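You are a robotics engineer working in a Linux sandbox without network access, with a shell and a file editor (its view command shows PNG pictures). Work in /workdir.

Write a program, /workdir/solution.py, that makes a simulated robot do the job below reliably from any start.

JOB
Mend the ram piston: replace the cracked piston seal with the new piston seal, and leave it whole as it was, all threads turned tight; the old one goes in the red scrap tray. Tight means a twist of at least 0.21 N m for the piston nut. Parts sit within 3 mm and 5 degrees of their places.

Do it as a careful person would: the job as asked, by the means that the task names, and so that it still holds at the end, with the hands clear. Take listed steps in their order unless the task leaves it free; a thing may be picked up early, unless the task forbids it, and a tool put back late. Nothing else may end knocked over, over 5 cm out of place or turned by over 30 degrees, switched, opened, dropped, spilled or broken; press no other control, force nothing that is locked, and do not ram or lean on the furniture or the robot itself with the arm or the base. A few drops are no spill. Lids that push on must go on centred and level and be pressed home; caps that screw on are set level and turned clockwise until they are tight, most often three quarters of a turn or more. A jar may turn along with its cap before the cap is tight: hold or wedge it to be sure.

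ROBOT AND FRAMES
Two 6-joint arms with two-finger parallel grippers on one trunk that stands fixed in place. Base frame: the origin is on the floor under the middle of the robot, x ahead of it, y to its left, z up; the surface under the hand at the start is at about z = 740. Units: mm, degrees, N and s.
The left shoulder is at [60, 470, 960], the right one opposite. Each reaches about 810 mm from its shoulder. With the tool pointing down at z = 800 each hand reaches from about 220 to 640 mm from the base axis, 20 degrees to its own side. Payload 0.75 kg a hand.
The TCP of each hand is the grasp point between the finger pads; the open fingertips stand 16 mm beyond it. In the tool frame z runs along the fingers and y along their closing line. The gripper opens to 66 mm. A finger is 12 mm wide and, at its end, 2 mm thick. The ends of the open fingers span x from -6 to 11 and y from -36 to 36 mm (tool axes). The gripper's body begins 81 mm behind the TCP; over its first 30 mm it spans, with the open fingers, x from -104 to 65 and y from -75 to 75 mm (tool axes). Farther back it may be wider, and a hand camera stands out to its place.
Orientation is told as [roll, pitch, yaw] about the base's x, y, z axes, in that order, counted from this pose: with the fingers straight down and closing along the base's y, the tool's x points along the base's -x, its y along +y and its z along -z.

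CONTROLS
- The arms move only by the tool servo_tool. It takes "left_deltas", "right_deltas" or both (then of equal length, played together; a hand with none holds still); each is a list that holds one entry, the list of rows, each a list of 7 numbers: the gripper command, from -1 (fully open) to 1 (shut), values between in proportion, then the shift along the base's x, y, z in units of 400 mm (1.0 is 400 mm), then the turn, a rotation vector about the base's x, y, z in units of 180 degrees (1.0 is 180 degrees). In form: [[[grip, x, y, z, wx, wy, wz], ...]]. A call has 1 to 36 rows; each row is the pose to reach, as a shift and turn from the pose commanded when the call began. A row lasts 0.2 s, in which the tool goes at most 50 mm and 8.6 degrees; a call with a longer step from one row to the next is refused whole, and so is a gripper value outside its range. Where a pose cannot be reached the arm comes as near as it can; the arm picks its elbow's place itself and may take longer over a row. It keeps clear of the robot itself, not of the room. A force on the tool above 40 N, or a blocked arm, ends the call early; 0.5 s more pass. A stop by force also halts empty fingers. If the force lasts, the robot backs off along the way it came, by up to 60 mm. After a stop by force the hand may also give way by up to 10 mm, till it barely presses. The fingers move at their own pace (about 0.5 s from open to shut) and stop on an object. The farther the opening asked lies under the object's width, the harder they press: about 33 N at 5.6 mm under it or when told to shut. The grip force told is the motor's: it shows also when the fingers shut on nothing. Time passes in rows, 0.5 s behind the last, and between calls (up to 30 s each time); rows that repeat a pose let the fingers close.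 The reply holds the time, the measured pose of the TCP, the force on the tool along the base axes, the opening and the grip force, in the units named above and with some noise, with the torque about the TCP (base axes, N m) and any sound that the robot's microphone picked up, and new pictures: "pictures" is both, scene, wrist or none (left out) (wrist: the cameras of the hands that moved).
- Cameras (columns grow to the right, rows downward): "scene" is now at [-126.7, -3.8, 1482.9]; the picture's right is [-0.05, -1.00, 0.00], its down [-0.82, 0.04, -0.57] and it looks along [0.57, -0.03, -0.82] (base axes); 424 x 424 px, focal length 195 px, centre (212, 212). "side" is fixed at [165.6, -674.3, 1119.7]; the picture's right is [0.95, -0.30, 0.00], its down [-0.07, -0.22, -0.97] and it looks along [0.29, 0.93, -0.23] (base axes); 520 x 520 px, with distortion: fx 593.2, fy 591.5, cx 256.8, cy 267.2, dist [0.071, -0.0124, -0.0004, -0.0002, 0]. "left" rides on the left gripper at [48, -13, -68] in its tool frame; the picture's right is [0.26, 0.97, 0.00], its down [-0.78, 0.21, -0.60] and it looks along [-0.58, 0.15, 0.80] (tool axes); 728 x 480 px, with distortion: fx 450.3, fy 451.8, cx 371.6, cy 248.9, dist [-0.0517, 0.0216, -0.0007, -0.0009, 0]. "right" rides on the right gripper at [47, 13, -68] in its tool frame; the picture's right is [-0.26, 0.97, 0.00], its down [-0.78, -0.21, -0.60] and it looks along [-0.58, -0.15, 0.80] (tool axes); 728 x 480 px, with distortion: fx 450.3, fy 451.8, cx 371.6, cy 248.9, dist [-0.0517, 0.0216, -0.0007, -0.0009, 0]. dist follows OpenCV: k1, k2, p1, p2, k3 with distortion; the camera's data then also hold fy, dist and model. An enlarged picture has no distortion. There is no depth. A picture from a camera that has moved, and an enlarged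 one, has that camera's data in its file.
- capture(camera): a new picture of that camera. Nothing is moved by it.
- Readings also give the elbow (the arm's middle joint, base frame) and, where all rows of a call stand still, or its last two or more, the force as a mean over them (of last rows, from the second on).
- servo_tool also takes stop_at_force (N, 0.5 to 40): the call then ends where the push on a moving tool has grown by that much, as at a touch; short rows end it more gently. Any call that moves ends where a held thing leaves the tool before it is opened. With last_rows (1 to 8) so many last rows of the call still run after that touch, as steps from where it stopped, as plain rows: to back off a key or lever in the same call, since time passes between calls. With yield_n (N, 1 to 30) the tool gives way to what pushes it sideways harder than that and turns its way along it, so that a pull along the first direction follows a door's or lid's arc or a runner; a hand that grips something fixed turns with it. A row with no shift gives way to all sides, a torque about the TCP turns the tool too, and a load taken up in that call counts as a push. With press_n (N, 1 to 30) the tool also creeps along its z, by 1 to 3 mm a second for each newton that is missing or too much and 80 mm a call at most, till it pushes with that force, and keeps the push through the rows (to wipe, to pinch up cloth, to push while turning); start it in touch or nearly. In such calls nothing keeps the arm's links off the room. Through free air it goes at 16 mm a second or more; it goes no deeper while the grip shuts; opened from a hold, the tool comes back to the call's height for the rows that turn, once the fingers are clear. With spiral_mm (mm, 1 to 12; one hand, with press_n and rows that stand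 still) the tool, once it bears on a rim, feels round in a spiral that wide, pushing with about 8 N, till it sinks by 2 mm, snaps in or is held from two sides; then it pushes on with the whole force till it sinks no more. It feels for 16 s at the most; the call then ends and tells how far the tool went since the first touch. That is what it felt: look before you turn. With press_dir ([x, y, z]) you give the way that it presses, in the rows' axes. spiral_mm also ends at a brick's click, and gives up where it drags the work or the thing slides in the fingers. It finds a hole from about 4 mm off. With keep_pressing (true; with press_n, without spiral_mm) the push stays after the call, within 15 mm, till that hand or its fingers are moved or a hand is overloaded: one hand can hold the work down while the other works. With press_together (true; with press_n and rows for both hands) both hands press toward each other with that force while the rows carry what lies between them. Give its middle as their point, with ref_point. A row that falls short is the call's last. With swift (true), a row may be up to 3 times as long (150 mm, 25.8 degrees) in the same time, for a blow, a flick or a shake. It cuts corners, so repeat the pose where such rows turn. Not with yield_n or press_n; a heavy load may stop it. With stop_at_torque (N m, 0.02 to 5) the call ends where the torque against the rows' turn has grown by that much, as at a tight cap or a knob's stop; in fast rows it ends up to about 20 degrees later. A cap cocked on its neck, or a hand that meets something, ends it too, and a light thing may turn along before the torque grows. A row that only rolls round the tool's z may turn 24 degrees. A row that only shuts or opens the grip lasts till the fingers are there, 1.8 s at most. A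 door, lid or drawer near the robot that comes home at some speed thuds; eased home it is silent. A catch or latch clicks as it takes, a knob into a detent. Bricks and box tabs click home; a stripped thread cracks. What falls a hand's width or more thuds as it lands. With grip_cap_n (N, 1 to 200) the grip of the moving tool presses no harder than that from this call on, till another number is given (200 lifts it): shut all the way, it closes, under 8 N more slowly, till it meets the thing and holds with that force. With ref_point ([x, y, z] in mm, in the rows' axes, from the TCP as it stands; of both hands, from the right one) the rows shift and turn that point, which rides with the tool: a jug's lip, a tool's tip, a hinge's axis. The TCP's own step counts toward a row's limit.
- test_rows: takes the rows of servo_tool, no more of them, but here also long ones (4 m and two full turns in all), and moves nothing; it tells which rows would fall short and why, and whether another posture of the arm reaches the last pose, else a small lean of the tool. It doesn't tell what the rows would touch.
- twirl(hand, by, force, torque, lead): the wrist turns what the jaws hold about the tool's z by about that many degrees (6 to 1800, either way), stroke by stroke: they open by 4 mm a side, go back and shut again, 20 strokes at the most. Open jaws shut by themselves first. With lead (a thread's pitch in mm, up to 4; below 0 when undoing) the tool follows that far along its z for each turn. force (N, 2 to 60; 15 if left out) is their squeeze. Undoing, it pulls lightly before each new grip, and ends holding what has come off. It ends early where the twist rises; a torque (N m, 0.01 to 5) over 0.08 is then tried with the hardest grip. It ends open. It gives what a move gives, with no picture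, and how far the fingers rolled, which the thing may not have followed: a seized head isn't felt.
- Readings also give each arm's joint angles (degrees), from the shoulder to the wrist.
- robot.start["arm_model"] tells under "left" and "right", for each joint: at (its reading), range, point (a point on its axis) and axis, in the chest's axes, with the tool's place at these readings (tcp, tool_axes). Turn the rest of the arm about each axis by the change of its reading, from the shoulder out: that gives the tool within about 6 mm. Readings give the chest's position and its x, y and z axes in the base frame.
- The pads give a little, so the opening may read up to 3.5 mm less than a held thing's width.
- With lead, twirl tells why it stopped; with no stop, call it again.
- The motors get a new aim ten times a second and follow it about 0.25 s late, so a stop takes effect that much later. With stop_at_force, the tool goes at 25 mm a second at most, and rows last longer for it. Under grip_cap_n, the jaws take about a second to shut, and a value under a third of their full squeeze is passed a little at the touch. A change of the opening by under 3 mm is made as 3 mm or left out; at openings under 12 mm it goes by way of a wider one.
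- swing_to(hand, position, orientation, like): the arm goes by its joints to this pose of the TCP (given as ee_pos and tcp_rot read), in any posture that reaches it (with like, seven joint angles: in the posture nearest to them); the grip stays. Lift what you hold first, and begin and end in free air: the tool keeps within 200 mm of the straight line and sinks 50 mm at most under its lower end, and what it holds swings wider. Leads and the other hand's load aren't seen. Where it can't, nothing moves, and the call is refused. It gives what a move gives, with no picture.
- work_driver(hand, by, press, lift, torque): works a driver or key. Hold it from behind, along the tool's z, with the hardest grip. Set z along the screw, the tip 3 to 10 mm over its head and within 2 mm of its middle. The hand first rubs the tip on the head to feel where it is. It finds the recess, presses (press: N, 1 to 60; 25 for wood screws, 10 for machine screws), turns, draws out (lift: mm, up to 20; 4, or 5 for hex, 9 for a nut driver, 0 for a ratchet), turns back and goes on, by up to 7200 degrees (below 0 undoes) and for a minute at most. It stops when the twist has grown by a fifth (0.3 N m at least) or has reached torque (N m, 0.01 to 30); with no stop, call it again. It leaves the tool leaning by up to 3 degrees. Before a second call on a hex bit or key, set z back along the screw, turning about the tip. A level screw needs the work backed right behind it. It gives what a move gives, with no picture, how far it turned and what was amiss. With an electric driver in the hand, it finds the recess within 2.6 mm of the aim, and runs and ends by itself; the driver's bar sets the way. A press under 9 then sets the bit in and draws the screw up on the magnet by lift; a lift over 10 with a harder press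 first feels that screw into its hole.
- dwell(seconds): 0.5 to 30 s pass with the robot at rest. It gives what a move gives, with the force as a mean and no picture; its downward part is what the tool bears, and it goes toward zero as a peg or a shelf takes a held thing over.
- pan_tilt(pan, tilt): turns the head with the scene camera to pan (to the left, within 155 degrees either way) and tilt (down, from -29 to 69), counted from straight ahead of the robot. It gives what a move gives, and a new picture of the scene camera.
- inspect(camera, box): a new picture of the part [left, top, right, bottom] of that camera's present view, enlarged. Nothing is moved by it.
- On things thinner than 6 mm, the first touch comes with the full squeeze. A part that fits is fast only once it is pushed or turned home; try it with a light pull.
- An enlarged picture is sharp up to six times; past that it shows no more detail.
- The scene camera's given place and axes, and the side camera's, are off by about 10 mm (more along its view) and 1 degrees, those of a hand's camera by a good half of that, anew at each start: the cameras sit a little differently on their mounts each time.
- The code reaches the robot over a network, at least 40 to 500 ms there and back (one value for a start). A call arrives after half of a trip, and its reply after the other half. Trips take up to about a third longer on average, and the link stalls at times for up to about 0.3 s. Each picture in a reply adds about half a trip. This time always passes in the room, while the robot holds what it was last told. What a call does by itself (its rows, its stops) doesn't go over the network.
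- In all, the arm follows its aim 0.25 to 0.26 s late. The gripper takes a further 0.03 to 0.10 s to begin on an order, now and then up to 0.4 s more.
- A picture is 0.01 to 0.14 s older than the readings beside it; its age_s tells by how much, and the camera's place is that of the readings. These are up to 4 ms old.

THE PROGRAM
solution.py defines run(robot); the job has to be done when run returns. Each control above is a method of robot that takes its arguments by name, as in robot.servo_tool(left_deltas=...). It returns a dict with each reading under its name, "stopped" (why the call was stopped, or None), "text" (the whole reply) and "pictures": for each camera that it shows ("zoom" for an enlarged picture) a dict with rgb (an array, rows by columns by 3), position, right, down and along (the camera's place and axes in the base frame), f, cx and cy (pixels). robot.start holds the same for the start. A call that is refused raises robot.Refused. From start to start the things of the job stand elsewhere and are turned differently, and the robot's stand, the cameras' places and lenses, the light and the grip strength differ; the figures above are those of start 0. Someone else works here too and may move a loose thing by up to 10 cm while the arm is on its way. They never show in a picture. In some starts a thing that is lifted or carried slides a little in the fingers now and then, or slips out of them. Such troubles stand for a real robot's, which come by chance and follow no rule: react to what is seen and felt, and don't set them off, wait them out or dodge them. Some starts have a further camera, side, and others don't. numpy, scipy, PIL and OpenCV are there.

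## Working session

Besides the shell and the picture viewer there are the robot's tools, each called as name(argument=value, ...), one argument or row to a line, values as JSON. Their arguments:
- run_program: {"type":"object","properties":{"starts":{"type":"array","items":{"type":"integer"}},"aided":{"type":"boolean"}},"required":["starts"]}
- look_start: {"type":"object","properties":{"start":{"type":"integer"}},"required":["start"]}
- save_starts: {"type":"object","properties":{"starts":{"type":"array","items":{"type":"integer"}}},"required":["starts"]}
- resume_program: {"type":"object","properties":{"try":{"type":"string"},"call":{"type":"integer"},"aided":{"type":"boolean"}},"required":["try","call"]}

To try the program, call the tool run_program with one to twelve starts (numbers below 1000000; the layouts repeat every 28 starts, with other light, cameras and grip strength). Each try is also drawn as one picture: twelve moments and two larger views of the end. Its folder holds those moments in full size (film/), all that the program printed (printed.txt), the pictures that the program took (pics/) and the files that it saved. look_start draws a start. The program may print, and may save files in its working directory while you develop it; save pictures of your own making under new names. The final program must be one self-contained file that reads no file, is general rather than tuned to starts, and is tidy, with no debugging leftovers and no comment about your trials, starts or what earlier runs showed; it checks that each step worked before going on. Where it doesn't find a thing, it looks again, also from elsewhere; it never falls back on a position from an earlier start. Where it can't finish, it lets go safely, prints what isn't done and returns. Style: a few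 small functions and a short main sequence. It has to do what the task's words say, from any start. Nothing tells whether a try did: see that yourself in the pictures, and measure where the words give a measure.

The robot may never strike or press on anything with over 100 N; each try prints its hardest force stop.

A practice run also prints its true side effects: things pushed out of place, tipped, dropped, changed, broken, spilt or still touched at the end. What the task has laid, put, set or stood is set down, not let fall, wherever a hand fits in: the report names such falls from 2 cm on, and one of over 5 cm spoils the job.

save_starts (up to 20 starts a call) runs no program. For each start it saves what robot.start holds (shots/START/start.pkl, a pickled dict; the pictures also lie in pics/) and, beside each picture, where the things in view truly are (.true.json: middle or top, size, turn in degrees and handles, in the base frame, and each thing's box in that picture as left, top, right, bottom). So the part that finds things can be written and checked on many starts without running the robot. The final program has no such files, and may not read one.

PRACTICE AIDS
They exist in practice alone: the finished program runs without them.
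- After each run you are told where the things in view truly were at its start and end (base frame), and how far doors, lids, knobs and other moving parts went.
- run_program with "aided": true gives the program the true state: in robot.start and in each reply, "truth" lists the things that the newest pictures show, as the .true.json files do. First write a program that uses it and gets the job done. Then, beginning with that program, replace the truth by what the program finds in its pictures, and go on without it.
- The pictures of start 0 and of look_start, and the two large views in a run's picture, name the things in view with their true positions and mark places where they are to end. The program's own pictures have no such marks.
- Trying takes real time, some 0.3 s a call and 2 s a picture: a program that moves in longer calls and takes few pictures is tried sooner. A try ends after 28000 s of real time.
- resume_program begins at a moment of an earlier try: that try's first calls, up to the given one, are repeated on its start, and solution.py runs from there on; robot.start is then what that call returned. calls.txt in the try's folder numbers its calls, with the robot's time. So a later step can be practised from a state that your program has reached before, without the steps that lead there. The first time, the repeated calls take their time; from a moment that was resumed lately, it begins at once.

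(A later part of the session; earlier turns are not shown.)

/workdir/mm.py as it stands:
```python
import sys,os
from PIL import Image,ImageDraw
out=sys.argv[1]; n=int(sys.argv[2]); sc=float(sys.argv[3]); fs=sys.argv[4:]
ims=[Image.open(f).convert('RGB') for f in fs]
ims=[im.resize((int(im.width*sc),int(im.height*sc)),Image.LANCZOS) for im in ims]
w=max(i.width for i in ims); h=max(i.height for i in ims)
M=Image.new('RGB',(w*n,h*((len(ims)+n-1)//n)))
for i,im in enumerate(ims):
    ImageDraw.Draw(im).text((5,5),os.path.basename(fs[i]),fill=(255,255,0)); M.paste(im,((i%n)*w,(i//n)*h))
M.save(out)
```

```bash
cd /workdir && cat src/d_hand.py src/e_bench.py
```

```text
# ---------------------------------------------------------------- the arms

def block(*spans):
    return grid(*(np.linspace(low, high, int((high - low) / 18) + 2) for low, high in spans))


# Points on the gripper's body, in the tool frame: rail, motor, bracket and camera.
GRIPPER = np.vstack([block((-35, 30), (-75, 75), (-107, -68)), block((-30, 30), (-30, 30), (-230, -100)),
                     block((-104, -30), (-25, 25), (-170, -108)), block((42, 74), (-30, 30), (-110, -62))])


def finger(side, width, lengths):
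    """Points on the edges of one finger, at these lengths from its tip."""
    return np.array([[x + dx * up, side * (width / 2 + y + dy * up), 16 - up] for up in lengths
                     for x, y, dx, dy in ((8.8, 0, 0.21, 0.1), (8.8, 2.5, 0.21, 0.41), (-0.9, 0, -0.36, 0.1))])


def finger_edges(width):
    """The outline of both fingers as their camera sees it: points, tangents and outward directions."""
    up, across = np.linspace(2, 50, 24)[:, None], np.linspace(0.15, 0.85, 8)[:, None]
    near, far = np.array([0.211, 0.41, -1]), np.array([-0.358, 0.099, -1])
    lines = [([8.76, 2.44, 16] + 0.7 * up * near, near, [1, 1, 0]), ([-0.91, 0, 16] + up * far, far, [-1, -1, 0]),
             ([-0.91, 0, 16] + across * [9.67, 0, 0], [1, 0, 0], [0, -1, 1])]
    one = np.vstack([np.c_[p + [0, width / 2, 0], np.tile(np.r_[t, o], (len(p), 1))] for p, t, o in lines])
    return np.r_[one, one * np.tile([1, -1, 1], 3)]


def grasp(yaw, lean, tip):
    """The tool's pose from the foot of a ring, with the fingertips on its diameter and that far above its foot.

    The fingers lean out of the vertical and point toward the heading yaw.
    """
    slope = frame(turn([0, -lean, 0]) @ DOWN)
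    return spin(yaw) @ shift(z=tip + 5.3 * np.sin(np.radians(lean))) @ slope @ shift(-3.5, 0, -16)


class Hand(Thing):
    """One arm. Its pose is that of the TCP, with the tilt error of the readings taken out."""

    JOINTS = [0, 1, 3, 4, 5, 6]
    DEAD_BAND = np.array([0.16, 0.58, 0.18, 0.0, 0.02, 0.03])
    COMPLIANCE = np.array([0.29, 0.3, 0.2, 0.8, 0.5, 2.0])

    def __init__(self, robot, readings, side):
        super().__init__(side)
        self.robot, self.readings = robot, readings
        model, chest = robot.start['arm_model'][side], np.array(robot.start['chest position'])
        self.zero, self.limits = np.array(model['at'])[self.JOINTS], np.array(model['range'])[self.JOINTS]
        self.points, self.axes = np.array(model['point'])[self.JOINTS] + chest, unit(np.array(model['axis'])[self.JOINTS])
        self.tool = frame(turn(turn_of(np.array(model['tool_axes']).T)), model['tcp'] + chest)
        self.error, self.grip = np.eye(3), -1.0
        self.command = self.joints(frame(DOWN, self.value('ee_pos')))
        self.sag = self.command - self.angles()
        self.mount = inv(self.read_pose()) @ View(robot.start['pictures'][side]).pose

    def value(self, name):
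        return self.readings[f'{self.name}_{name}']

    def angles(self):
        return np.array(self.value('joint angles'))[self.JOINTS]

    def read_pose(self):
        R = Rotation.from_euler('xyz', self.value('tcp_rot'), degrees=True).as_matrix()
        return frame(R @ DOWN, self.value('ee_pos'))

    def bearing(self, pose):
        return heading(pose[:3, 3] - self.points[1])

    def error_at(self, pose):
        """The rotation from the read to the true orientation; it turns along with the arm's plane."""
        plane = turn([0, 0, self.bearing(pose)])
        return plane @ self.error @ plane.T

    @property
    def pose(self):
        T = self.read_pose()
        return frame(self.error_at(T) @ T[:3, :3], T[:3, 3])

    def level(self, seen):
        """Corrects the tilt error by the seen pose of an upright thing, and returns that thing's true pose."""
        before, across = self.pose, np.cross(seen[:3, 2], [0, 0, 1])
        plane = turn([0, 0, self.bearing(before)])
        self.error = plane.T @ turn(unit(across) * tilt_of(seen)) @ plane @ self.error
        return self.pose @ inv(before) @ seen

    def forward(self, q):
        """The pose that these joint angles read as, and its Jacobian."""
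        T, axes = np.eye(4), []
        for R, axis, point in zip(turn(self.axes * (q - self.zero)[:, None]), self.axes, self.points):
            axes.append((T[:3, :3] @ axis, put(T, point)))
            T = T @ frame(R, point - R @ point)
        T = T @ self.tool
        axis, point = np.array(axes).transpose(1, 0, 2)
        return T, np.c_[np.radians(np.cross(axis, T[:3, 3] - point)), axis].T

    def joints(self, target, q=None):
        q = self.angles() if q is None else q
        for _ in range(30):
            T, jacobian = self.forward(q)
            miss = difference(T, target)
            if np.abs(miss).max() < 0.005:
                break
            step = np.linalg.lstsq(jacobian, miss, rcond=1e-4)[0]
            q = q + step / max(1, np.abs(step).max() / 10)
        return q

    def reaches(self, target):
        q, margin = self.joints(target), np.array([5, 2, 12, 5, 5, 5])
        inside = (q > self.limits[:, 0] + margin) & (q < self.limits[:, 1] - margin)
        return inside.all() and norm(difference(self.forward(q)[0], target)) < 0.1

    def hull(self, width=66):
        """Points on the gripper and on what it holds, in the tool frame."""
        fingers = [finger(side, width, (0, 10, 20, 35, 50, 65)) for side in (1, -1)]
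        return np.vstack([GRIPPER, *fingers, *(put(part.place, corners(part.shape())[::4]) for part in self.load)])

    def play(self, steps, **options):
        """Plays rows that are given as changes of the commanded joint angles."""
        start = self.forward(self.command)[0]
        rows = [[self.grip, *difference(start, self.forward(self.command + step)[0]) / np.repeat([400, 180], 3)]
                for step in steps]
        reply = self.robot.servo_tool(**{f'{self.name}_deltas': [np.array(rows).tolist()]}, **options)
        self.readings.update(reply)
        stop = reply['stopped'] or ''
        self.command = self.angles() + self.sag if stop or 'press_n' in options else self.command + steps[-1]
        if 'left the tool' in stop or (stop and not {'press_n', 'stop_at_torque'} & set(options)):
            raise Mishap(stop)
        return reply

    def wait(self, rows=1, **options):
        return self.play([np.zeros(6)] * rows, **options)

    def move(self, target, pace=36, extra=0.0):
        """A straight move. Each joint is led by its dead band on the way and is relaxed at the end."""
        start, end = self.read_pose(), frame(self.error_at(target).T @ target[:3, :3], target[:3, 3])
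        way = difference(start, end)
        n = int(np.clip(np.ceil(max(norm(way[:3]) / pace, norm(way[3:]) / 6)), 1, 33))
        path = [self.joints(start)]
        for share in np.arange(1, n + 1) / n:
            path.append(self.joints(between(start, end, share), path[-1]))
        path = np.array(path) - path[0]
        path[:, 3:5] *= np.where(np.abs(path[:, 3:5]).max(0) < 0.4, 0.6, 1)
        path[1:] += extra
        led = path[1:] + self.DEAD_BAND * np.clip(np.diff(path, axis=0) * n ** 0.5 / 0.06, -1, 1)
        self.play([*led, led[-1], led[-1], path[-1]])

    def settle(self, target, tolerance=0.7, pace=12):
        """Moves in free air until the readings are within the tolerance of the target."""
        for _ in range(8):
            miss = difference(self.pose, target)
            if max(norm(miss[:2]), abs(miss[2]) * 0.7, norm(miss[3:])) < tolerance:
                break
            self.move(target, pace)
        self.sag = self.command - self.angles()

    def push(self, rise, limit, step=12):
        """Moves up or down by rise, in steps, against a force up to the limit. Returns the way that is left.

        Where a step falls short, the command is reshaped so that the soft joints make a vertical force of it.
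        """
        goal, idle, way, short = self.pose[2, 3] + rise, self.value('ft_force')[2], np.sign(rise), 0.0
        for _ in range(int(abs(rise) / step + limit)):
            left, spare = way * (goal - self.pose[2, 3]), limit - way * (idle - self.value('ft_force')[2])
            if left < 0.5 or spare < 0:
                break
            jacobian = self.forward(self.angles())[1]
            forcing, moving = self.COMPLIANCE * jacobian[2], np.linalg.solve(jacobian, np.eye(6)[2])
            target = shift(z=way * min(step, left + 1, max(spare / 1.5, 2))) @ self.pose
            self.move(target, max(2, step / 3), short * (forcing / (jacobian[2] @ forcing) - moving))
            short = target[2, 3] - self.pose[2, 3]
        return way * (goal - self.pose[2, 3])

    def relax(self):
        """Takes back what the command lies beyond a touch."""
        self.play(np.outer([0.5, 1, 1], self.angles() + self.sag - self.command))

    def roll_room(self, way):
        """How far the last joint can still turn counter-clockwise (way 1) or clockwise, as seen from above."""
        return self.limits[5, 1] - 4 - way * np.sign(self.forward(self.command)[1][5, 5]) * self.command[5]

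    def roll(self, angle, pace=18, **options):
        """Turns the last joint alone, counter-clockwise as seen from above. Tells whether it was stopped."""
        calls = int(abs(angle) / 172) + 1
        n, change = int(abs(angle) / calls / pace) + 1, angle / calls * np.sign(self.forward(self.command)[1][5, 5])
        rows = np.outer(np.arange(1, n + 1) / n, [0, 0, 0, 0, 0, change])
        return any(self.play(rows, **options)['stopped'] for _ in range(calls))

    def jaws(self, width):
        grip = float(np.clip(1 - width / 33, -1, 1))
        if grip != self.grip:
            self.grip = grip
            self.wait(3)

    def look(self):
        view = View(self.wait(pictures='wrist')['pictures'][self.name], self.pose @ self.mount)
        for side in (1, -1):
            view.cover(put(self.pose, finger(side, self.value('width'), (0, 20, 40, 55))))
        return view

    def find_mount(self):
        """Finds the camera's true place on the gripper from the fingers in its pictures."""
        sights = []
        for width in (46, 66):
            self.jaws(width)
            view, edges = self.look(), finger_edges(self.value('width'))
            view.pose, view.free[:] = np.eye(4), 1
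            sights.append((view, lambda eye, edges=edges: edges[:, :6]))
        tool, shifts = inv(self.mount), grid(range(-14, 15), range(-14, 15), range(-18, 19, 2))
        shade = cv2.GaussianBlur(view.tones[..., 0].clip(3.9, 4.7), (0, 0), 1)
        outer, inner = (view.sample(shade, view.project(put(tool, edges[:, :3] + k * edges[:, 6:]) + shifts[:, None]))
                        for k in (0.8, -0.8))
        best = shifts[((outer - inner) * (outer * inner > 0)).sum(1).argmax()]
        quality, tool = fit(sights, tool, [6, 6, 6, 0.5, 0.5, 0.5], shift(*best) @ tool)
        if quality > 0.5:
            self.mount = inv(tool)
        return quality > 0.5


# ---------------------------------------------------------------- finding things and getting about

class Bench:
    """The table with the things of the job, as far as they are known, and the two hands."""

    def __init__(self, robot):
        readings = dict(robot.start)
        self.robot, self.left, self.right = robot, Hand(robot, readings, 'left'), Hand(robot, readings, 'right')
        self.table, self.ram, self.tray, self.piston = Thing('table'), make_ram(), make_tray(), make_piston()
        self.old_seal = ring('cracked seal', BLACK, 25.5, 12, HUB_BORE, 113.5)
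        self.new_seal = ring('new seal', BLUE, 25.5, 12, HUB_BORE, 113.5)
        self.nut = ring('piston nut', BRASS, 17.2, 14, ROD_BORE, 168, sides=6)
        self.stack = [ring('back-up ring', WHITE, 24.5, 7, HUB_BORE, 125.5),
                      ring('guide ring', ORANGE, 25, 10, HUB_BORE, 132.5),
                      ring('end plate', STEEL, 24, 12, ROD_BORE, 142.5),
                      ring('thrust washer', BLACK, 18, 8, ROD_BORE, 154.5), self.nut]
        for part in [self.piston, *self.stack]:
            part.put_on(self.ram, shift(z=NUT_HOME if part is self.nut else part.seat))
        self.old_seal.put_on(self.piston, shift(z=self.old_seal.seat))
        self.head, self.head_error, self.floor = None, np.eye(4), TABLE_HEIGHT

    def on_mat(self, point):
        return shift(point[0], point[1], self.floor)

    def overview(self):
        """An enlarged picture of the mat from the head."""
        self.head = self.head or View(self.robot.pan_tilt(pan=15, tilt=52)['pictures']['scene'])
        pixels = self.head.pixels(MAT_POINTS).clip(0, self.head.size - 1)
        box = [int(v) for v in (*pixels.min(0), *pixels.max(0))]
        view = View(self.robot.inspect(camera='scene', box=box)['pictures']['zoom'])
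        view.pose = self.head_error @ view.pose
        return view

    def views(self):
        """Pictures of the mat: from the head, and from the left hand at one place after another."""
        yield self.overview()
        for x, y in ((420, 250), (400, 480), (400, 60), (300, 300), (500, 380)):
            self.travel(self.left, frame(DOWN, (x, y, TABLE_HEIGHT + 260)))
            yield self.overview()
            yield self.left.look()

    def find(self, thing):
        """Searches the whole mat for a thing."""
        places = MAT_POINTS + [0, 0, self.floor - TABLE_HEIGHT]
        for other in self.table.load:
            if other is not thing:
                places = places[norm(places[:, :2] - other.pose[:2, 3], axis=1) > 40]
        for view in self.views():
            place, score = view.search(thing.marks, places)
            if score > 0.4:
                return thing.put_on(self.table, shift(*place))
        raise Unfinished(f'the {thing.name} was not found')

    def recognise(self, view, thing):
        """Measures a thing in a close view. Returns its pose, or None if it is not there."""
        base, guesses = thing.base, [thing.pose]
        if base is self.table:
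            near = put(shift(*thing.pose[:3, 3]), grid(range(-44, 45, 2), range(-44, 45, 2), [0]))
            place, score = view.search(thing.marks, near)
            guesses = [frame(thing.pose[:3, :3], place)] * int(score > 0.25)
        elif base in (self.ram, self.piston):
            lowest = NUT_HOME if thing is self.nut else thing.seat - base.seat
            top = base.solids[-1][2]
            guesses += [base.pose @ shift(z=z) for z in np.arange(lowest, top + 3, 4)]
        else:
            guesses += [thing.pose @ shift(x, 0, z) for x, _, z in grid((0, -4, 4), [0], (0, -4, 4))[1:]]
        turns = {4: range(0, 180, 15), 6: (0, 20, 40)}.get(len(thing.solids[0][0]), [0])
        guesses = [guess @ spin(angle) for guess in guesses for angle in turns]
        if not guesses:
            return None
        quality, pose = best_fit(view, thing, guesses, [8, 8, 6, 2.5, 2.5, 8])
        if base in (self.ram, self.piston) and (inv(base.pose) @ pose)[2, 3] < lowest - 3:
            return None
        return pose if quality > 0.5 else None

    def room(self, hull, pose):
        solids = self.table.shape()
        return gap(put(pose, hull), solids) if solids else np.inf

    def travel(self, hand, target):
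        """Moves up as far as the way over the things on the table needs, across, and down to the target."""
        start, hull = hand.pose, hand.hull(hand.value('width'))
        lowest = min(put(frame(T[:3, :3]), hull)[:, 2].min() for T in (start, target))
        for z in self.floor - lowest + np.arange(25, 215, 12):
            ends = [shift(z=max(0, z - T[2, 3])) @ T for T in (start, target)]
            if all(self.room(hull, between(*ends, share)) > 12 for share in np.linspace(0, 1, 20)):
                break
        if ends[0][2, 3] > start[2, 3] + 3:
            hand.move(ends[0], 20)
        hand.move(ends[1])
        hand.settle(target, 3, 20)

    def choose_grip(self, hand, thing, pose, tip, leans=(0, 12, 24, 34), width=66):
        """The most natural hand pose at a thing that the arm reaches with room to spare."""
        yaws = np.arange(-90, 91, 15.0)
        if thing is self.nut:
            yaws = (heading(pose[:3, 0]) + 30) % 60 - 30 + np.arange(-60, 61, 60)
        back = max(self.ram.pose[0, 3] + 95, pose[0, 3] + 35)
        solids, hull = self.table.shape(without=thing), hand.hull(width)[:len(GRIPPER) + 36]
        options = []
        for yaw, lean in grid(yaws, leans):
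            grip = shift(*pose[:3, 3]) @ grasp(yaw, lean, tip)
            points = put(grip, hull)
            room = min(gap(points, solids), (back + (points[:, 2] - self.floor) / 2 - points[:, 0]).min())
            options.append((abs(yaw) / 30 + lean / 8 + max(0, 14 - room) * 1.5, len(options), grip))
        for _, _, grip in sorted(options):
            if hand.reaches(grip) and hand.reaches(shift(z=50) @ grip):
                return grip
        raise Unfinished(f'the {thing.name} is out of reach')

    def grip_at(self, hand, part):
        if part.base is self.table:
            return self.choose_grip(hand, part, part.pose, part.tip)
        yaw = (heading(part.pose[:3, 0]) + 30) % 60 - 30 if part is self.nut else 0
        return shift(*part.pose[:3, 3]) @ grasp(yaw, 0, part.tip)

    def locate(self, hand, part):
        """Brings the open hand over a part and measures it from there; it is searched for if it has gone."""
        for _ in range(6):
            expected = part.pose
            self.travel(hand, shift(z=35) @ self.grip_at(hand, part))
            pose = self.recognise(hand.look(), part)
            if pose is None:
                self.withdraw(hand)
                self.find(part)
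                continue
            part.put_on(part.base, upright(pose))
            if norm(difference(expected, pose)[:3]) < 15:
                return
        raise Unfinished(f'the {part.name} could not be made out')

    def withdraw(self, hand):
        """Takes a hand to where it is clear of the work and hides nothing from the head."""
        self.travel(hand, frame(DOWN, (400, 330 if hand is self.left else -270, TABLE_HEIGHT + 280)))

    def free_place(self, wish, places, footprint):
        """The place nearest to the wish where the mat is bare under the footprint and the hand has room."""
        view, solids = self.overview(), self.table.shape()
        bare = view.sample(view.likeness(MAT), view.pixels(places[:, None] + footprint)) > 0.2
        cost = norm(places[:, :2] - wish[:2], axis=1) + 3000 * (1 - bare.mean(1))
        for thing in self.table.load:
            cost += 20 * (80 - norm(places[:, :2] - thing.pose[:2, 3], axis=1)).clip(0)
        for place in places[cost.argsort()]:
            grip = self.on_mat(place) @ grasp(0, 0, 2)
            if gap(put(grip, self.left.hull()[:len(GRIPPER) + 36]), solids) > 16 and self.left.reaches(shift(z=70) @ grip):
                return self.on_mat(place)
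        raise Unfinished('there is no free place on the mat')
```

```bash
cd /workdir && cat src/f_job.py; cat dev/dbg2.py; cat dev/x1.py dev/x2.py; cat build.sh; cat off.py; ls runs/021_start0 runs/021_start0/pics
```

```text
# ---------------------------------------------------------------- steps of the job

def survey(bench):
    """Finds the ram, the tray and the new seal, and sets the left hand's camera and tilt right on the ram."""
    left, ram = bench.left, bench.ram
    bench.withdraw(bench.right)
    bench.find(ram)
    from_head = ram.pose
    for step, (x, z) in enumerate(((-80, 260), (-50, 240), (-30, 225), (0, 215))):
        left.settle(shift(*ram.pose[:3, 3]) @ frame(DOWN, (x, 0, z)), 3, 36)
        if step == 0:
            left.find_mount()
        view = left.look()
        pose = bench.recognise(view, ram) if step == 0 else best_fit(view, ram, [ram.pose], [9, 9, 9, 4, 4, 4])[1]
        if pose is None:
            raise Unfinished('the ram could not be made out')
        ram.put_on(bench.table, upright(left.level(pose)))
    bench.floor = ram.pose[2, 3]
    bench.head_error = shift(*(ram.pose[:3, 3] - from_head[:3, 3]))
    for thing in (bench.tray, bench.new_seal):
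        bench.find(thing)


def close_on(hand, part):
    hand.jaws(0)
    if not holds(hand, part):
        raise Mishap(f'the jaws missed the {part.name}')
    part.put_on(hand, part.pose)


def holds(hand, part):
    return hand.grip > 0.9 and abs(hand.value('width') - part.width + 0.5) < 3


def let_go(hand, part, base, width=66):
    hand.relax()
    part.put_on(base, upright(part.pose))
    hand.jaws(width)


def take(bench, hand, part):
    """Picks a part up from the mat, or draws it off the rod."""
    bench.locate(hand, part)
    base = part.base
    if part is bench.nut and base is bench.ram:
        unscrew(bench)
    else:
        hand.settle(bench.grip_at(hand, part), 1.3)
        close_on(hand, part)
    rise = 20 if base is bench.table else ROD_TOP + 8 - (inv(base.pose) @ part.pose)[2, 3]
    if hand.push(rise, 25, step=24) > 5 or not holds(hand, part):
        raise Mishap(f'the {part.name} did not come up')


def recover(bench, hand, part):
    """After a mishap: keeps what is still held, else opens and notes where the part has most likely got to."""
    if part.base is hand and holds(hand, part):
        return hand.relax()
    hand.jaws(66)
    if part.base is hand:
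        under = [base for base in (bench.piston, bench.ram) if base is not part and base.base is bench.table
                 and norm(base.pose[:2, 3] - part.pose[:2, 3]) < 15]
        if under:
            part.put_on(under[0], under[0].pose @ shift(z=part.seat - under[0].seat))
        else:
            part.put_on(bench.table, bench.on_mat(part.pose[:3, 3]))


def bring(bench, hand, part, deliver):
    """Takes a part and delivers it, beginning again after each mishap."""
    for _ in range(8):
        try:
            if part.base is not hand:
                take(bench, hand, part)
            return deliver(bench, hand, part)
        except Mishap as mishap:
            print(f'{part.name}: {mishap}')
            recover(bench, hand, part)
    raise Unfinished(f'the {part.name} could not be moved')


def held_at(part, pose, yaw=0):
    """The hand's pose, with this yaw, that has the held part upright at the place of pose."""
    grip = inv(part.place)
    return shift(*pose[:3, 3]) @ spin(yaw + 90 - heading(grip[:3, 1])) @ grip


def set_down(bench, hand, part, place):
    bench.travel(hand, shift(z=22) @ held_at(part, place))
    hand.push(place[2, 3] - 8 - part.pose[2, 3], 8, step=14)
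    let_go(hand, part, bench.table)
    part.put_on(bench.table, bench.on_mat(part.pose[:3, 3]) @ spin(heading(part.pose[:3, 0])))


def lay_aside(bench, hand, part):
    """Lays a part on the mat near the ram, leaving the middle free for the work with both hands."""
    places = grid(range(290, 501, 10), range(0, 571, 10), [bench.floor])
    places = places[(places[:, 1] > 190) | (places[:, 0] > 430)]
    footprint = grid(range(-24, 41, 8), range(-56, 57, 8), [0])
    set_down(bench, hand, part, bench.free_place(bench.ram.pose[:3, 3], places, footprint))


def stand_between_hands(bench, hand, part):
    places = grid(range(300, 341, 10), range(-30, 121, 10), [bench.floor])
    footprint = grid(range(-24, 41, 8), range(-128, 129, 8), [0])
    set_down(bench, hand, part, bench.free_place(np.array([310, 20]), places, footprint))


def sight_from_side(bench, hand, yaw):
    """Measures the standing piston from the side, where its orange ring gives the line of sight."""
    piston, view = bench.piston, hand.look()
    across = put(shift(*piston.pose[:3, 3]) @ spin(yaw), grid([0], range(-50, 51), range(-36, 37)))
    place, _ = view.search([(ORANGE, put(spin(yaw), band(25, z, 75))) for z in (13.5, 20.5)], across)
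    ray = unit(place + [0, 0, 17] - view.pose[:3, 3])
    guesses = [piston.pose] + [frame(piston.pose[:3, :3], place + depth * ray) for depth in (0, 10, -10, 20, -20, 30, -30)]
    quality, pose = best_fit(view, piston, guesses, [8, 8, 8, 4, 4, 4])
    if quality < 0.4:
        raise Mishap('the piston is not in sight')
    piston.put_on(bench.table, upright(hand.level(pose)))


def reach_in(bench, hand, yaw, lean, tip, past):
    """Brings a leaning hand to the standing piston from the side, looking at it on the way."""
    def target(back):
        return shift(*bench.piston.pose[:3, 3]) @ spin(yaw) @ shift(past - back, 0, back / 80 * max(20, 33 - tip)) @ grasp(0, lean, tip)

    bench.travel(hand, target(80))
    for back in (80, 30, 6):
        hand.settle(target(back), 1.2 + back / 20)
        sight_from_side(bench, hand, yaw)
    hand.settle(target(0), 1.0)


def draw_seal(bench):
    """The left hand holds the piston down by its guide ring while the right one draws the seal off the hub."""
    left, right, piston, seal = bench.left, bench.right, bench.piston, bench.old_seal
    reach_in(bench, left, -90, 45, 3, 0)
    left.jaws(0)
    left.push(-10, 20, 5)
    reach_in(bench, right, 90, 53, seal.place[2, 3] + 1, 2.5)
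    way = piston.solids[-1][2] + 10 - seal.place[2, 3]
    close_on(right, seal)
    keep('gripped', bench); bench.robot.inspect(camera='scene', box=[236, 224, 296, 284]); left.look(); right.look()
    if right.push(way, 30, 5) > 3 or not holds(right, seal):
        raise Mishap('the seal did not come off')


import pickle as _pk, sys as _sys, time as _time
np.set_printoptions(precision=1, suppress=True, linewidth=200)
class Logged:
    def __init__(s, robot): s._r = robot; s.start = robot.start; s.Refused = robot.Refused; s.n = 0; s._f = open('log.pkl', 'wb'); _pk.dump(robot.start, s._f); s.last = robot.start; G['robot'] = s
    def __getattr__(s, name):
        def f(**k):
            o = getattr(s._r, name)(**k); s.n += 1; _pk.dump((name, k, o), s._f); s._f.flush(); s.last = o
            if 'truth' in o and o.get('pictures'): G['truth'] = o['truth']
            snd = [l for l in o['text'].split('\n') if 'sound' in l.lower() or 'heard' in l.lower()]
            if o['stopped'] or snd: print('   !! #%d' % s.n, o['stopped'], snd)
            return o
        return f
G = {'k': 0, 'depth': 0, 'verbose': False}
def N(): return '#%d' % G['robot'].n if 'robot' in G else ''
def P(T): return '%s %s' % (T[:3, 3], turn_of(T[:3, :3]))
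def show(h, tag=''):
    T = h.pose
    print('   ', N(), h.name[0], tag, T[:3, 3], turn_of(T[:3, :3] @ DOWN), 'F', h.value('ft_force'), 'Tz', h.value('torque')[2], 'w', h.value('width'))
def extra(o):
    print('   ', [l for l in o['text'].split('\n') if not l.startswith(('left_', 'right_', 'chest', 'head', 'time_s', 'left joints', 'right joints'))])
def truth(*names):
    print('      truth', [(t['name'][:9], t.get('centre'), t.get('tilt')) for t in G.get('truth', []) if any(n in t['name'] for n in names)])
def overlay(view, pose, edges, name):
    C = inv(view.pose) @ pose; E = edges(inv(C)[:3, 3]); uv = view.project(put(C, E[:, :3])); im = view.rgb.copy()
    for p in uv[view.sees(uv)]: cv2.circle(im, tuple((p * 16).astype(int)), 12, (255, 0, 255), -1, cv2.LINE_AA, 4)
    cv2.imwrite(name + '.jpg', im[..., ::-1], [cv2.IMWRITE_JPEG_QUALITY, 92])
_best_fit = best_fit
def best_fit(view, thing, guesses, spread):
    q, pose = _best_fit(view, thing, guesses, spread); G['k'] += 1
    print('   ', N(), 'fit', thing.name, 'on', thing.base.name, 'q %.2f' % q, P(pose), 'moved', difference(thing.pose, pose)[:3], 'tilt %.1f' % tilt_of(pose))
    if 'robot' in G:
        overlay(view, pose, thing.edges(), 'ov%03d_%s' % (G['robot'].n, thing.name.replace(' ', '_')))
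        _pk.dump((G['robot'].n, view.pose, view.free > 0, thing.name, thing.base.name, thing.pose, pose, q), open('fits.pkl', 'ab'))
    return q, pose
_search = View.search
def _s(self, marks, places):
    p, sc = _search(self, marks, places); print('   ', N(), 'search', p, '%.2f' % sc); return p, sc
View.search = _s
def _wrap_hand(name, always=True):
    f = getattr(Hand, name)
    def g(self, *a, **k):
        n0 = G['robot'].n if 'robot' in G else 0
        r = f(self, *a, **k)
        if 'robot' in G and G['robot'].n > n0 and (always or G['verbose']):
            tag = name + '(%d)' % (G['robot'].n - n0)
            if name == 'settle': tag += ' miss %s' % difference(self.pose, a[0])
            if name in ('push', 'roll', 'jaws'): tag += ' %.1f' % a[0]
            if name in ('push', 'find_mount'): tag += ' -> %.1f' % r
            show(self, tag)
        return r
    setattr(Hand, name, g)
for _n in ('settle', 'push', 'roll', 'jaws', 'find_mount'): _wrap_hand(_n)
for _n in ('move', 'relax'): _wrap_hand(_n, False)
def keep(name, bench):
    things = {}
    for k, t in list(vars(bench).items()) + [('stack%d' % i, t) for i, t in enumerate(bench.stack)]:
        if isinstance(t, Thing):
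            things[t.name] = dict(base=t.base.name if t.base else None, place=t.place, **({a: getattr(t, a) for a in ('error', 'grip', 'command', 'sag', 'mount')} if isinstance(t, Hand) else {}))
    _pk.dump((things, bench.head_error, bench.floor, getattr(bench, 'extra', None), dict(bench.left.readings, pictures=None)), open('%s.pkl' % name, 'wb')); print('KEEP', name, N(), 't', bench.left.readings['time_s'])
class _Start:
    def __init__(s, r, st): s._r = r; s.start = st
    def __getattr__(s, n): return getattr(s._r, n)
def thaw(robot, path, start):
    st = _pk.load(open('/workdir/shots/%d/start.pkl' % start, 'rb'))
    b = Bench(_Start(robot, st)); things, b.head_error, b.floor, b.extra, rd = _pk.load(open(path, 'rb'))
    b.left.readings.update(rd); b.left.readings.update({k: v for k, v in robot.start.items() if k != 'pictures'})
    by = {t.name: t for t in list(vars(b).values()) + b.stack if isinstance(t, Thing)}
    for t in by.values(): t.load = []
    for n, d in things.items():
        t = by[n]; t.base = by.get(d.pop('base')); vars(t).update(d)
        if t.base: t.base.load.append(t)
    return b

def run(robot):
    robot = Logged(robot); st = _pk.load(open('/workdir/shots/0/start.pkl', 'rb'))
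    b = Bench(_Start(robot, st)); b.left.readings.update(robot.dwell(seconds=0.5))
    L, W = _pk.load(open('/workdir/runs/010_start0/after_bac.pkl', 'rb'))
    for a in ('error', 'grip', 'command', 'mount'): setattr(b.left, a, L[a])
    b.left.sag = b.left.command - b.left.angles(); print('sag', b.left.sag)
    b.right.command = b.right.joints(frame(DOWN, b.right.value('ee_pos'))); b.right.sag = b.right.command - b.right.angles()
    b.ram.put_on(b.table, upright(W)); b.floor = W[2, 3]
    for part, p in zip(b.stack, ((295, 162), (296, 244), (299, 323), (378, 326), (459, 327))): part.put_on(b.table, b.on_mat(p))
    b.withdraw(b.left); b.withdraw(b.right)
    b.find(b.tray); b.find(b.new_seal)
    v = b.overview()
    for part in b.stack + [b.old_seal, b.ram]: print(part.name); v.search(part.marks, MAT_POINTS)
    b.right.find_mount()
    bring(b, b.left, b.piston, stand_between_hands); b.left.look(); truth('body'); keep('stood', b)
    G['verbose'] = True
    try: draw_seal(b)
    finally:
        b.left.look(); b.right.look(); truth('body', 'cracked'); keep('drawn', b)

def run(robot):
    robot = Logged(robot); b = thaw(robot, '/workdir/runs/018_start0/stood.pkl', 0)
    G['verbose'] = True
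    try: draw_seal(b)
    finally:
        b.left.look(); b.right.look(); truth('body', 'cracked'); keep('drawn', b)
        robot.inspect(camera='side', box=[60, 280, 260, 480])
#!/bin/bash
# usage: build.sh [experiment]
if [ -n "$1" ]; then cat src/*.py dev/dbg2.py dev/$1.py > solution.py; else cat src/*.py > solution.py; fi
python3 -m py_compile solution.py && wc -l solution.py
import glob, pickle, util
exec(''.join(open(f).read() for f in sorted(glob.glob('/workdir/src/*.py')))); exec(open('/workdir/dev/dbg2.py').read())
class Rb:
    start = {}
def records(run):
    f = open(run + '/fits.pkl', 'rb'); out = []
    try:
        while 1: out.append(pickle.load(f))
    except EOFError: return out
def view_of(log, rec):
    o = log[rec[0]][2]; pic = list(o['pictures'].values())[0]
    v = View(pic, rec[1]); v.free = rec[2].astype(np.float32); return v
runs/021_start0:
calls.txt
drawn.pkl
film
film.png
fits.pkl
gripped.pkl
log.pkl
ov004_piston_body.jpg
ov006_piston_body.jpg
ov008_piston_body.jpg
ov022_piston_body.jpg
ov024_piston_body.jpg
ov027_piston_body.jpg
pics
printed.txt
solution.py

runs/021_start0/pics:
343_left.json
343_left.png
347_left.json
347_left.png
349_left.json
349_left.png
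351_left.json
351_left.png
366_right.json
366_right.png
368_right.json
368_right.png
371_right.json
371_right.png
376_zoom.json
376_zoom.png
377_left.json
377_left.png
378_right.json
378_right.png
396_left.json
396_left.png
397_right.json
397_right.png
398_zoom.json
398_zoom.png
```

```bash
cd /workdir && cat runs/021_start0/printed.txt; python3 mm.py pics/v21.png 3 0.8 runs/021_start0/pics/376_zoom.png runs/021_start0/pics/377_left.png runs/021_start0/pics/378_right.png runs/021_start0/pics/398_zoom.png runs/021_start0/pics/396_left.png runs/021_start0/pics/397_right.png
```

```text
    #1 l move(1) [315.7  19.  833.6] [-0.4 -0.4  0.2] F [-0.3, -1.2, -1.5] Tz 0.07 w 65.5
    #2 l move(1) [314.3 107.3 835.9] [-34.7 -35.6 -85.1] F [-0.2, 0.5, -1.5] Tz -0.01 w 65.5
    #3 l move(1) [311.6 108.5 793.6] [-35.  -35.5 -85.1] F [1.0, -0.5, -1.7] Tz -0.04 w 65.5
    #3 l settle(1) miss [ 0.  -0.6 -1.5  0.1  0.4  0.1] [311.6 108.5 793.6] [-35.  -35.5 -85.1] F [1.0, -0.5, -1.7] Tz -0.04 w 65.5
    #4 search [316.6  19.1 755.6] 0.46
    #4 fit piston body on table q 0.72 [315.9   3.  754.1] [-5.  -1.7 -2.1] moved [  4.2 -16.1  12.6] tilt 5.3
    #5 l move(1) [315.1  47.8 774.8] [-35.1 -34.9 -84.4] F [-1.0, 0.3, -0.9] Tz 0.0 w 65.5
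    #5 l settle(1) miss [-0.5 -2.1  1.9 -0.2 -0.3 -0.5] [315.1  47.8 774.8] [-35.1 -34.9 -84.4] F [-1.0, 0.3, -0.9] Tz 0.0 w 65.5
    #6 search [317.6   6.9 747.9] 0.56
    #6 fit piston body on table q 0.84 [317.4   7.2 747.3] [ 0.3 -0.4 -3.1] moved [2.7 0.3 2.4] tilt 0.5
    #7 l move(1) [315.8  21.7 768.9] [-35.4 -35.2 -85.1] F [-1.7, 2.4, 0.0] Tz -0.01 w 65.5
    #7 l settle(1) miss [ 1.4  0.2  1.3  0.1 -0.1  0.2] [315.8  21.7 768.9] [-35.4 -35.2 -85.1] F [-1.7, 2.4, 0.0] Tz -0.01 w 65.5
    #8 search [330.2   7.  745.5] 0.61
    #8 fit piston body on table q 0.76 [316.7   6.9 747.4] [ 0.3 -0.1 -3.5] moved [-0.4 -0.2 -0.1] tilt 0.3
    #9 l move(1) [316.2  16.9 766.7] [-35.2 -34.8 -84.6] F [-1.7, 2.4, 0.0] Tz -0.03 w 65.5
    #10 l move(1) [318.8  14.2 769.1] [-35.1 -35.5 -85. ] F [0.4, 0.1, -0.8] Tz 0.04 w 65.5
    #11 l move(1) [318.4  14.  769.5] [-35.1 -35.7 -85. ] F [2.0, -2.6, -1.8] Tz 0.03 w 65.5
    #12 l move(1) [316.8  15.9 767.6] [-35.2 -35.2 -84.7] F [1.5, -1.3, 0.1] Tz 0.04 w 65.5
    #12 l settle(4) miss [-0.1 -0.3  0.4  0.  -0.  -0.2] [316.8  15.9 767.6] [-35.2 -35.2 -84.7] F [1.5, -1.3, 0.1] Tz 0.04 w 65.5
    #13 l jaws(1) 0.0 [316.2  16.8 766.9] [-35.  -34.9 -84.9] F [0.5, -1.6, -0.6] Tz 0.07 w 48.5
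    #14 l move(1) [316.9  15.6 767. ] [-35.3 -35.4 -84.7] F [0.6, 0.0, 1.0] Tz -0.03 w 48.5
    #15 l move(1) [317.1  15.3 767. ] [-35.2 -35.4 -84.8] F [-1.5, 1.4, 4.1] Tz -0.04 w 48.5
    #16 l move(1) [317.4  14.8 766.9] [-35.4 -35.4 -84.8] F [-0.2, 2.2, 9.0] Tz -0.14 w 48.5
    #17 l move(1) [317.5  14.8 766.7] [-35.3 -35.4 -85. ] F [-1.4, 4.7, 14.2] Tz 0.04 w 48.2
    #18 l move(1) [317.3  14.9 766.1] [-35.2 -35.3 -84.9] F [-2.5, 4.5, 18.1] Tz -0.04 w 48.0
    #19 l move(1) [317.3  15.  766.1] [-35.2 -35.2 -84.7] F [0.5, 0.1, 14.5] Tz 0.02 w 48.0
    #20 l move(1) [317.3  15.1 766. ] [-35.1 -35.1 -84.9] F [-0.7, 4.0, 20.4] Tz -0.22 w 48.0
    #20 l push(7) -10.0 -> 9.1 [317.3  15.1 766. ] [-35.1 -35.1 -84.9] F [-0.7, 4.0, 20.4] Tz -0.22 w 48.0
    #21 r move(1) [315.4 -83.2 811. ] [ 43.2 -40.3  82.6] F [-1.1, -0.4, -2.2] Tz -0.1 w 66.0
    #22 search [284.7   6.8 731.4] 0.47
    #22 fit piston body on table q 0.71 [283.8   9.6 729.4] [-1.5 -0.5 -4.6] moved [-32.9   2.9 -18.1] tilt 1.5
    #23 r move(1) [281.2 -26.4 785.4] [ 41.4 -41.1  83.2] F [-1.0, -1.6, 0.7] Tz 0.0 w 66.0
    #23 r settle(1) miss [ 2.  -0.1  0.8  0.2 -0.  -0.3] [281.2 -26.4 785.4] [ 41.4 -41.1  83.2] F [-1.0, -1.6, 0.7] Tz 0.0 w 66.0
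    #24 search [287.2  11.7 736. ] 0.47
    #24 fit piston body on table q 0.70 [288.5  14.5 733.8] [ 0.7 -0.3 -4.7] moved [5.3 2.8 1.8] tilt 0.8
    #25 r move(1) [286.3  -0.4 782.7] [ 41.7 -41.4  83. ] F [-1.3, -1.4, 1.5] Tz -0.03 w 66.0
    #26 r move(1) [287.   -0.6 779.8] [ 41.3 -41.   83.4] F [-0.7, -2.2, -0.1] Tz 0.05 w 66.0
    #26 r settle(2) miss [ 1.2  0.3  1.7  0.3  0.  -0.4] [287.   -0.6 779.8] [ 41.3 -41.   83.4] F [-0.7, -2.2, -0.1] Tz 0.05 w 66.0
    #27 search [290.2  13.9 732.3] 0.46
    #27 fit piston body on table q 0.65 [290.1  13.1 733.3] [ 0.1 -0.2 -4.8] moved [ 2.  -0.8 -0. ] tilt 0.2
    #28 r move(1) [292.6   3.8 779.1] [ 41.3 -41.4  82.4] F [-1.0, -0.7, 0.4] Tz -0.08 w 66.0
    #29 r move(1) [290.1   5.  780. ] [ 41.5 -41.7  83.3] F [-0.2, 0.5, -0.1] Tz -0.04 w 66.0
    #29 r settle(2) miss [-0.1 -0.1 -0.1 -0.3  0.3 -0.3] [290.1   5.  780. ] [ 41.5 -41.7  83.3] F [-0.2, 0.5, -0.1] Tz -0.04 w 66.0
    #30 r jaws(1) 0.0 [290.1   5.1 780.3] [ 41.6 -41.5  83.3] F [-0.2, -0.7, -0.2] Tz 0.01 w 49.2
KEEP gripped #30 t 555.0
    #34 r move(1) [290.2   4.8 780.5] [ 41.3 -41.1  83.1] F [2.4, 5.0, -5.5] Tz -0.02 w 49.2
    #35 r move(1) [290.    5.1 780.6] [ 41.2 -41.2  82.8] F [3.1, 6.2, -11.0] Tz -0.1 w 49.2
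    #36 r move(1) [289.8   4.6 780.8] [ 41.3 -41.   83. ] F [3.5, 5.2, -10.4] Tz -0.08 w 49.2
    #37 r move(1) [289.9   4.5 781.2] [ 41.3 -41.3  83.3] F [2.5, 3.2, -12.7] Tz -0.13 w 49.2
    #38 r move(1) [289.7   4.5 781.5] [ 41.4 -41.2  82.9] F [4.3, 6.9, -16.9] Tz -0.03 w 49.2
    #39 r move(1) [289.7   4.3 782.2] [ 41.6 -41.2  83. ] F [4.3, 2.6, -17.1] Tz -0.15 w 49.2
    #40 r move(1) [289.6   4.6 783.4] [ 41.9 -41.2  82.7] F [2.4, 1.7, -19.1] Tz -0.09 w 49.2
    #41 r move(1) [289.7   4.7 783.9] [ 41.9 -41.2  82.7] F [2.3, 2.0, -22.5] Tz -0.08 w 49.2
    #42 r move(1) [290.4   5.7 785.5] [ 42.1 -41.6  82.7] F [3.3, 2.8, -22.8] Tz -0.14 w 49.2
    #43 r move(1) [290.3   5.7 786. ] [ 42.3 -41.3  82.4] F [5.3, 4.2, -26.3] Tz 0.03 w 49.2
    #44 r move(1) [290.2   5.6 786.9] [ 42.7 -41.4  82.2] F [3.8, 3.5, -25.6] Tz -0.18 w 49.2
    #45 r move(1) [290.7   6.4 788.4] [ 42.8 -41.6  82.1] F [5.4, 3.6, -27.4] Tz -0.19 w 49.2
    #46 r move(1) [291.1   6.9 789.2] [ 42.9 -41.8  82.1] F [4.5, 4.8, -27.6] Tz -0.16 w 49.2
    #47 r move(1) [291.5   7.2 789.8] [ 42.9 -41.9  81.9] F [5.7, 4.3, -28.4] Tz -0.09 w 49.2
    #48 r move(1) [291.5   7.2 790.3] [ 43.1 -41.9  81.9] F [4.7, 4.7, -29.0] Tz -0.18 w 49.2
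    #49 r move(1) [291.6   7.3 790.7] [ 43.2 -41.8  81.8] F [5.9, 3.4, -30.6] Tz 0.04 w 49.2
    #49 r push(16) 38.5 -> 28.1 [291.6   7.3 790.7] [ 43.2 -41.8  81.8] F [5.9, 3.4, -30.6] Tz 0.04 w 49.2
      truth [('piston bo', [310.0, 9.0, 770.0], 3), ('cracked p', [310.0, 11.0, 787.0], 2)]
KEEP drawn #51 t 588.1
Traceback (most recent call last):
  File "solution.py", line 969, in run
    try: draw_seal(b)
         ~~~~~~~~~^^^
  File "solution.py", line 890, in draw_seal
    raise Mishap('the seal did not come off')
<run_path>.Mishap: the seal did not come off
```

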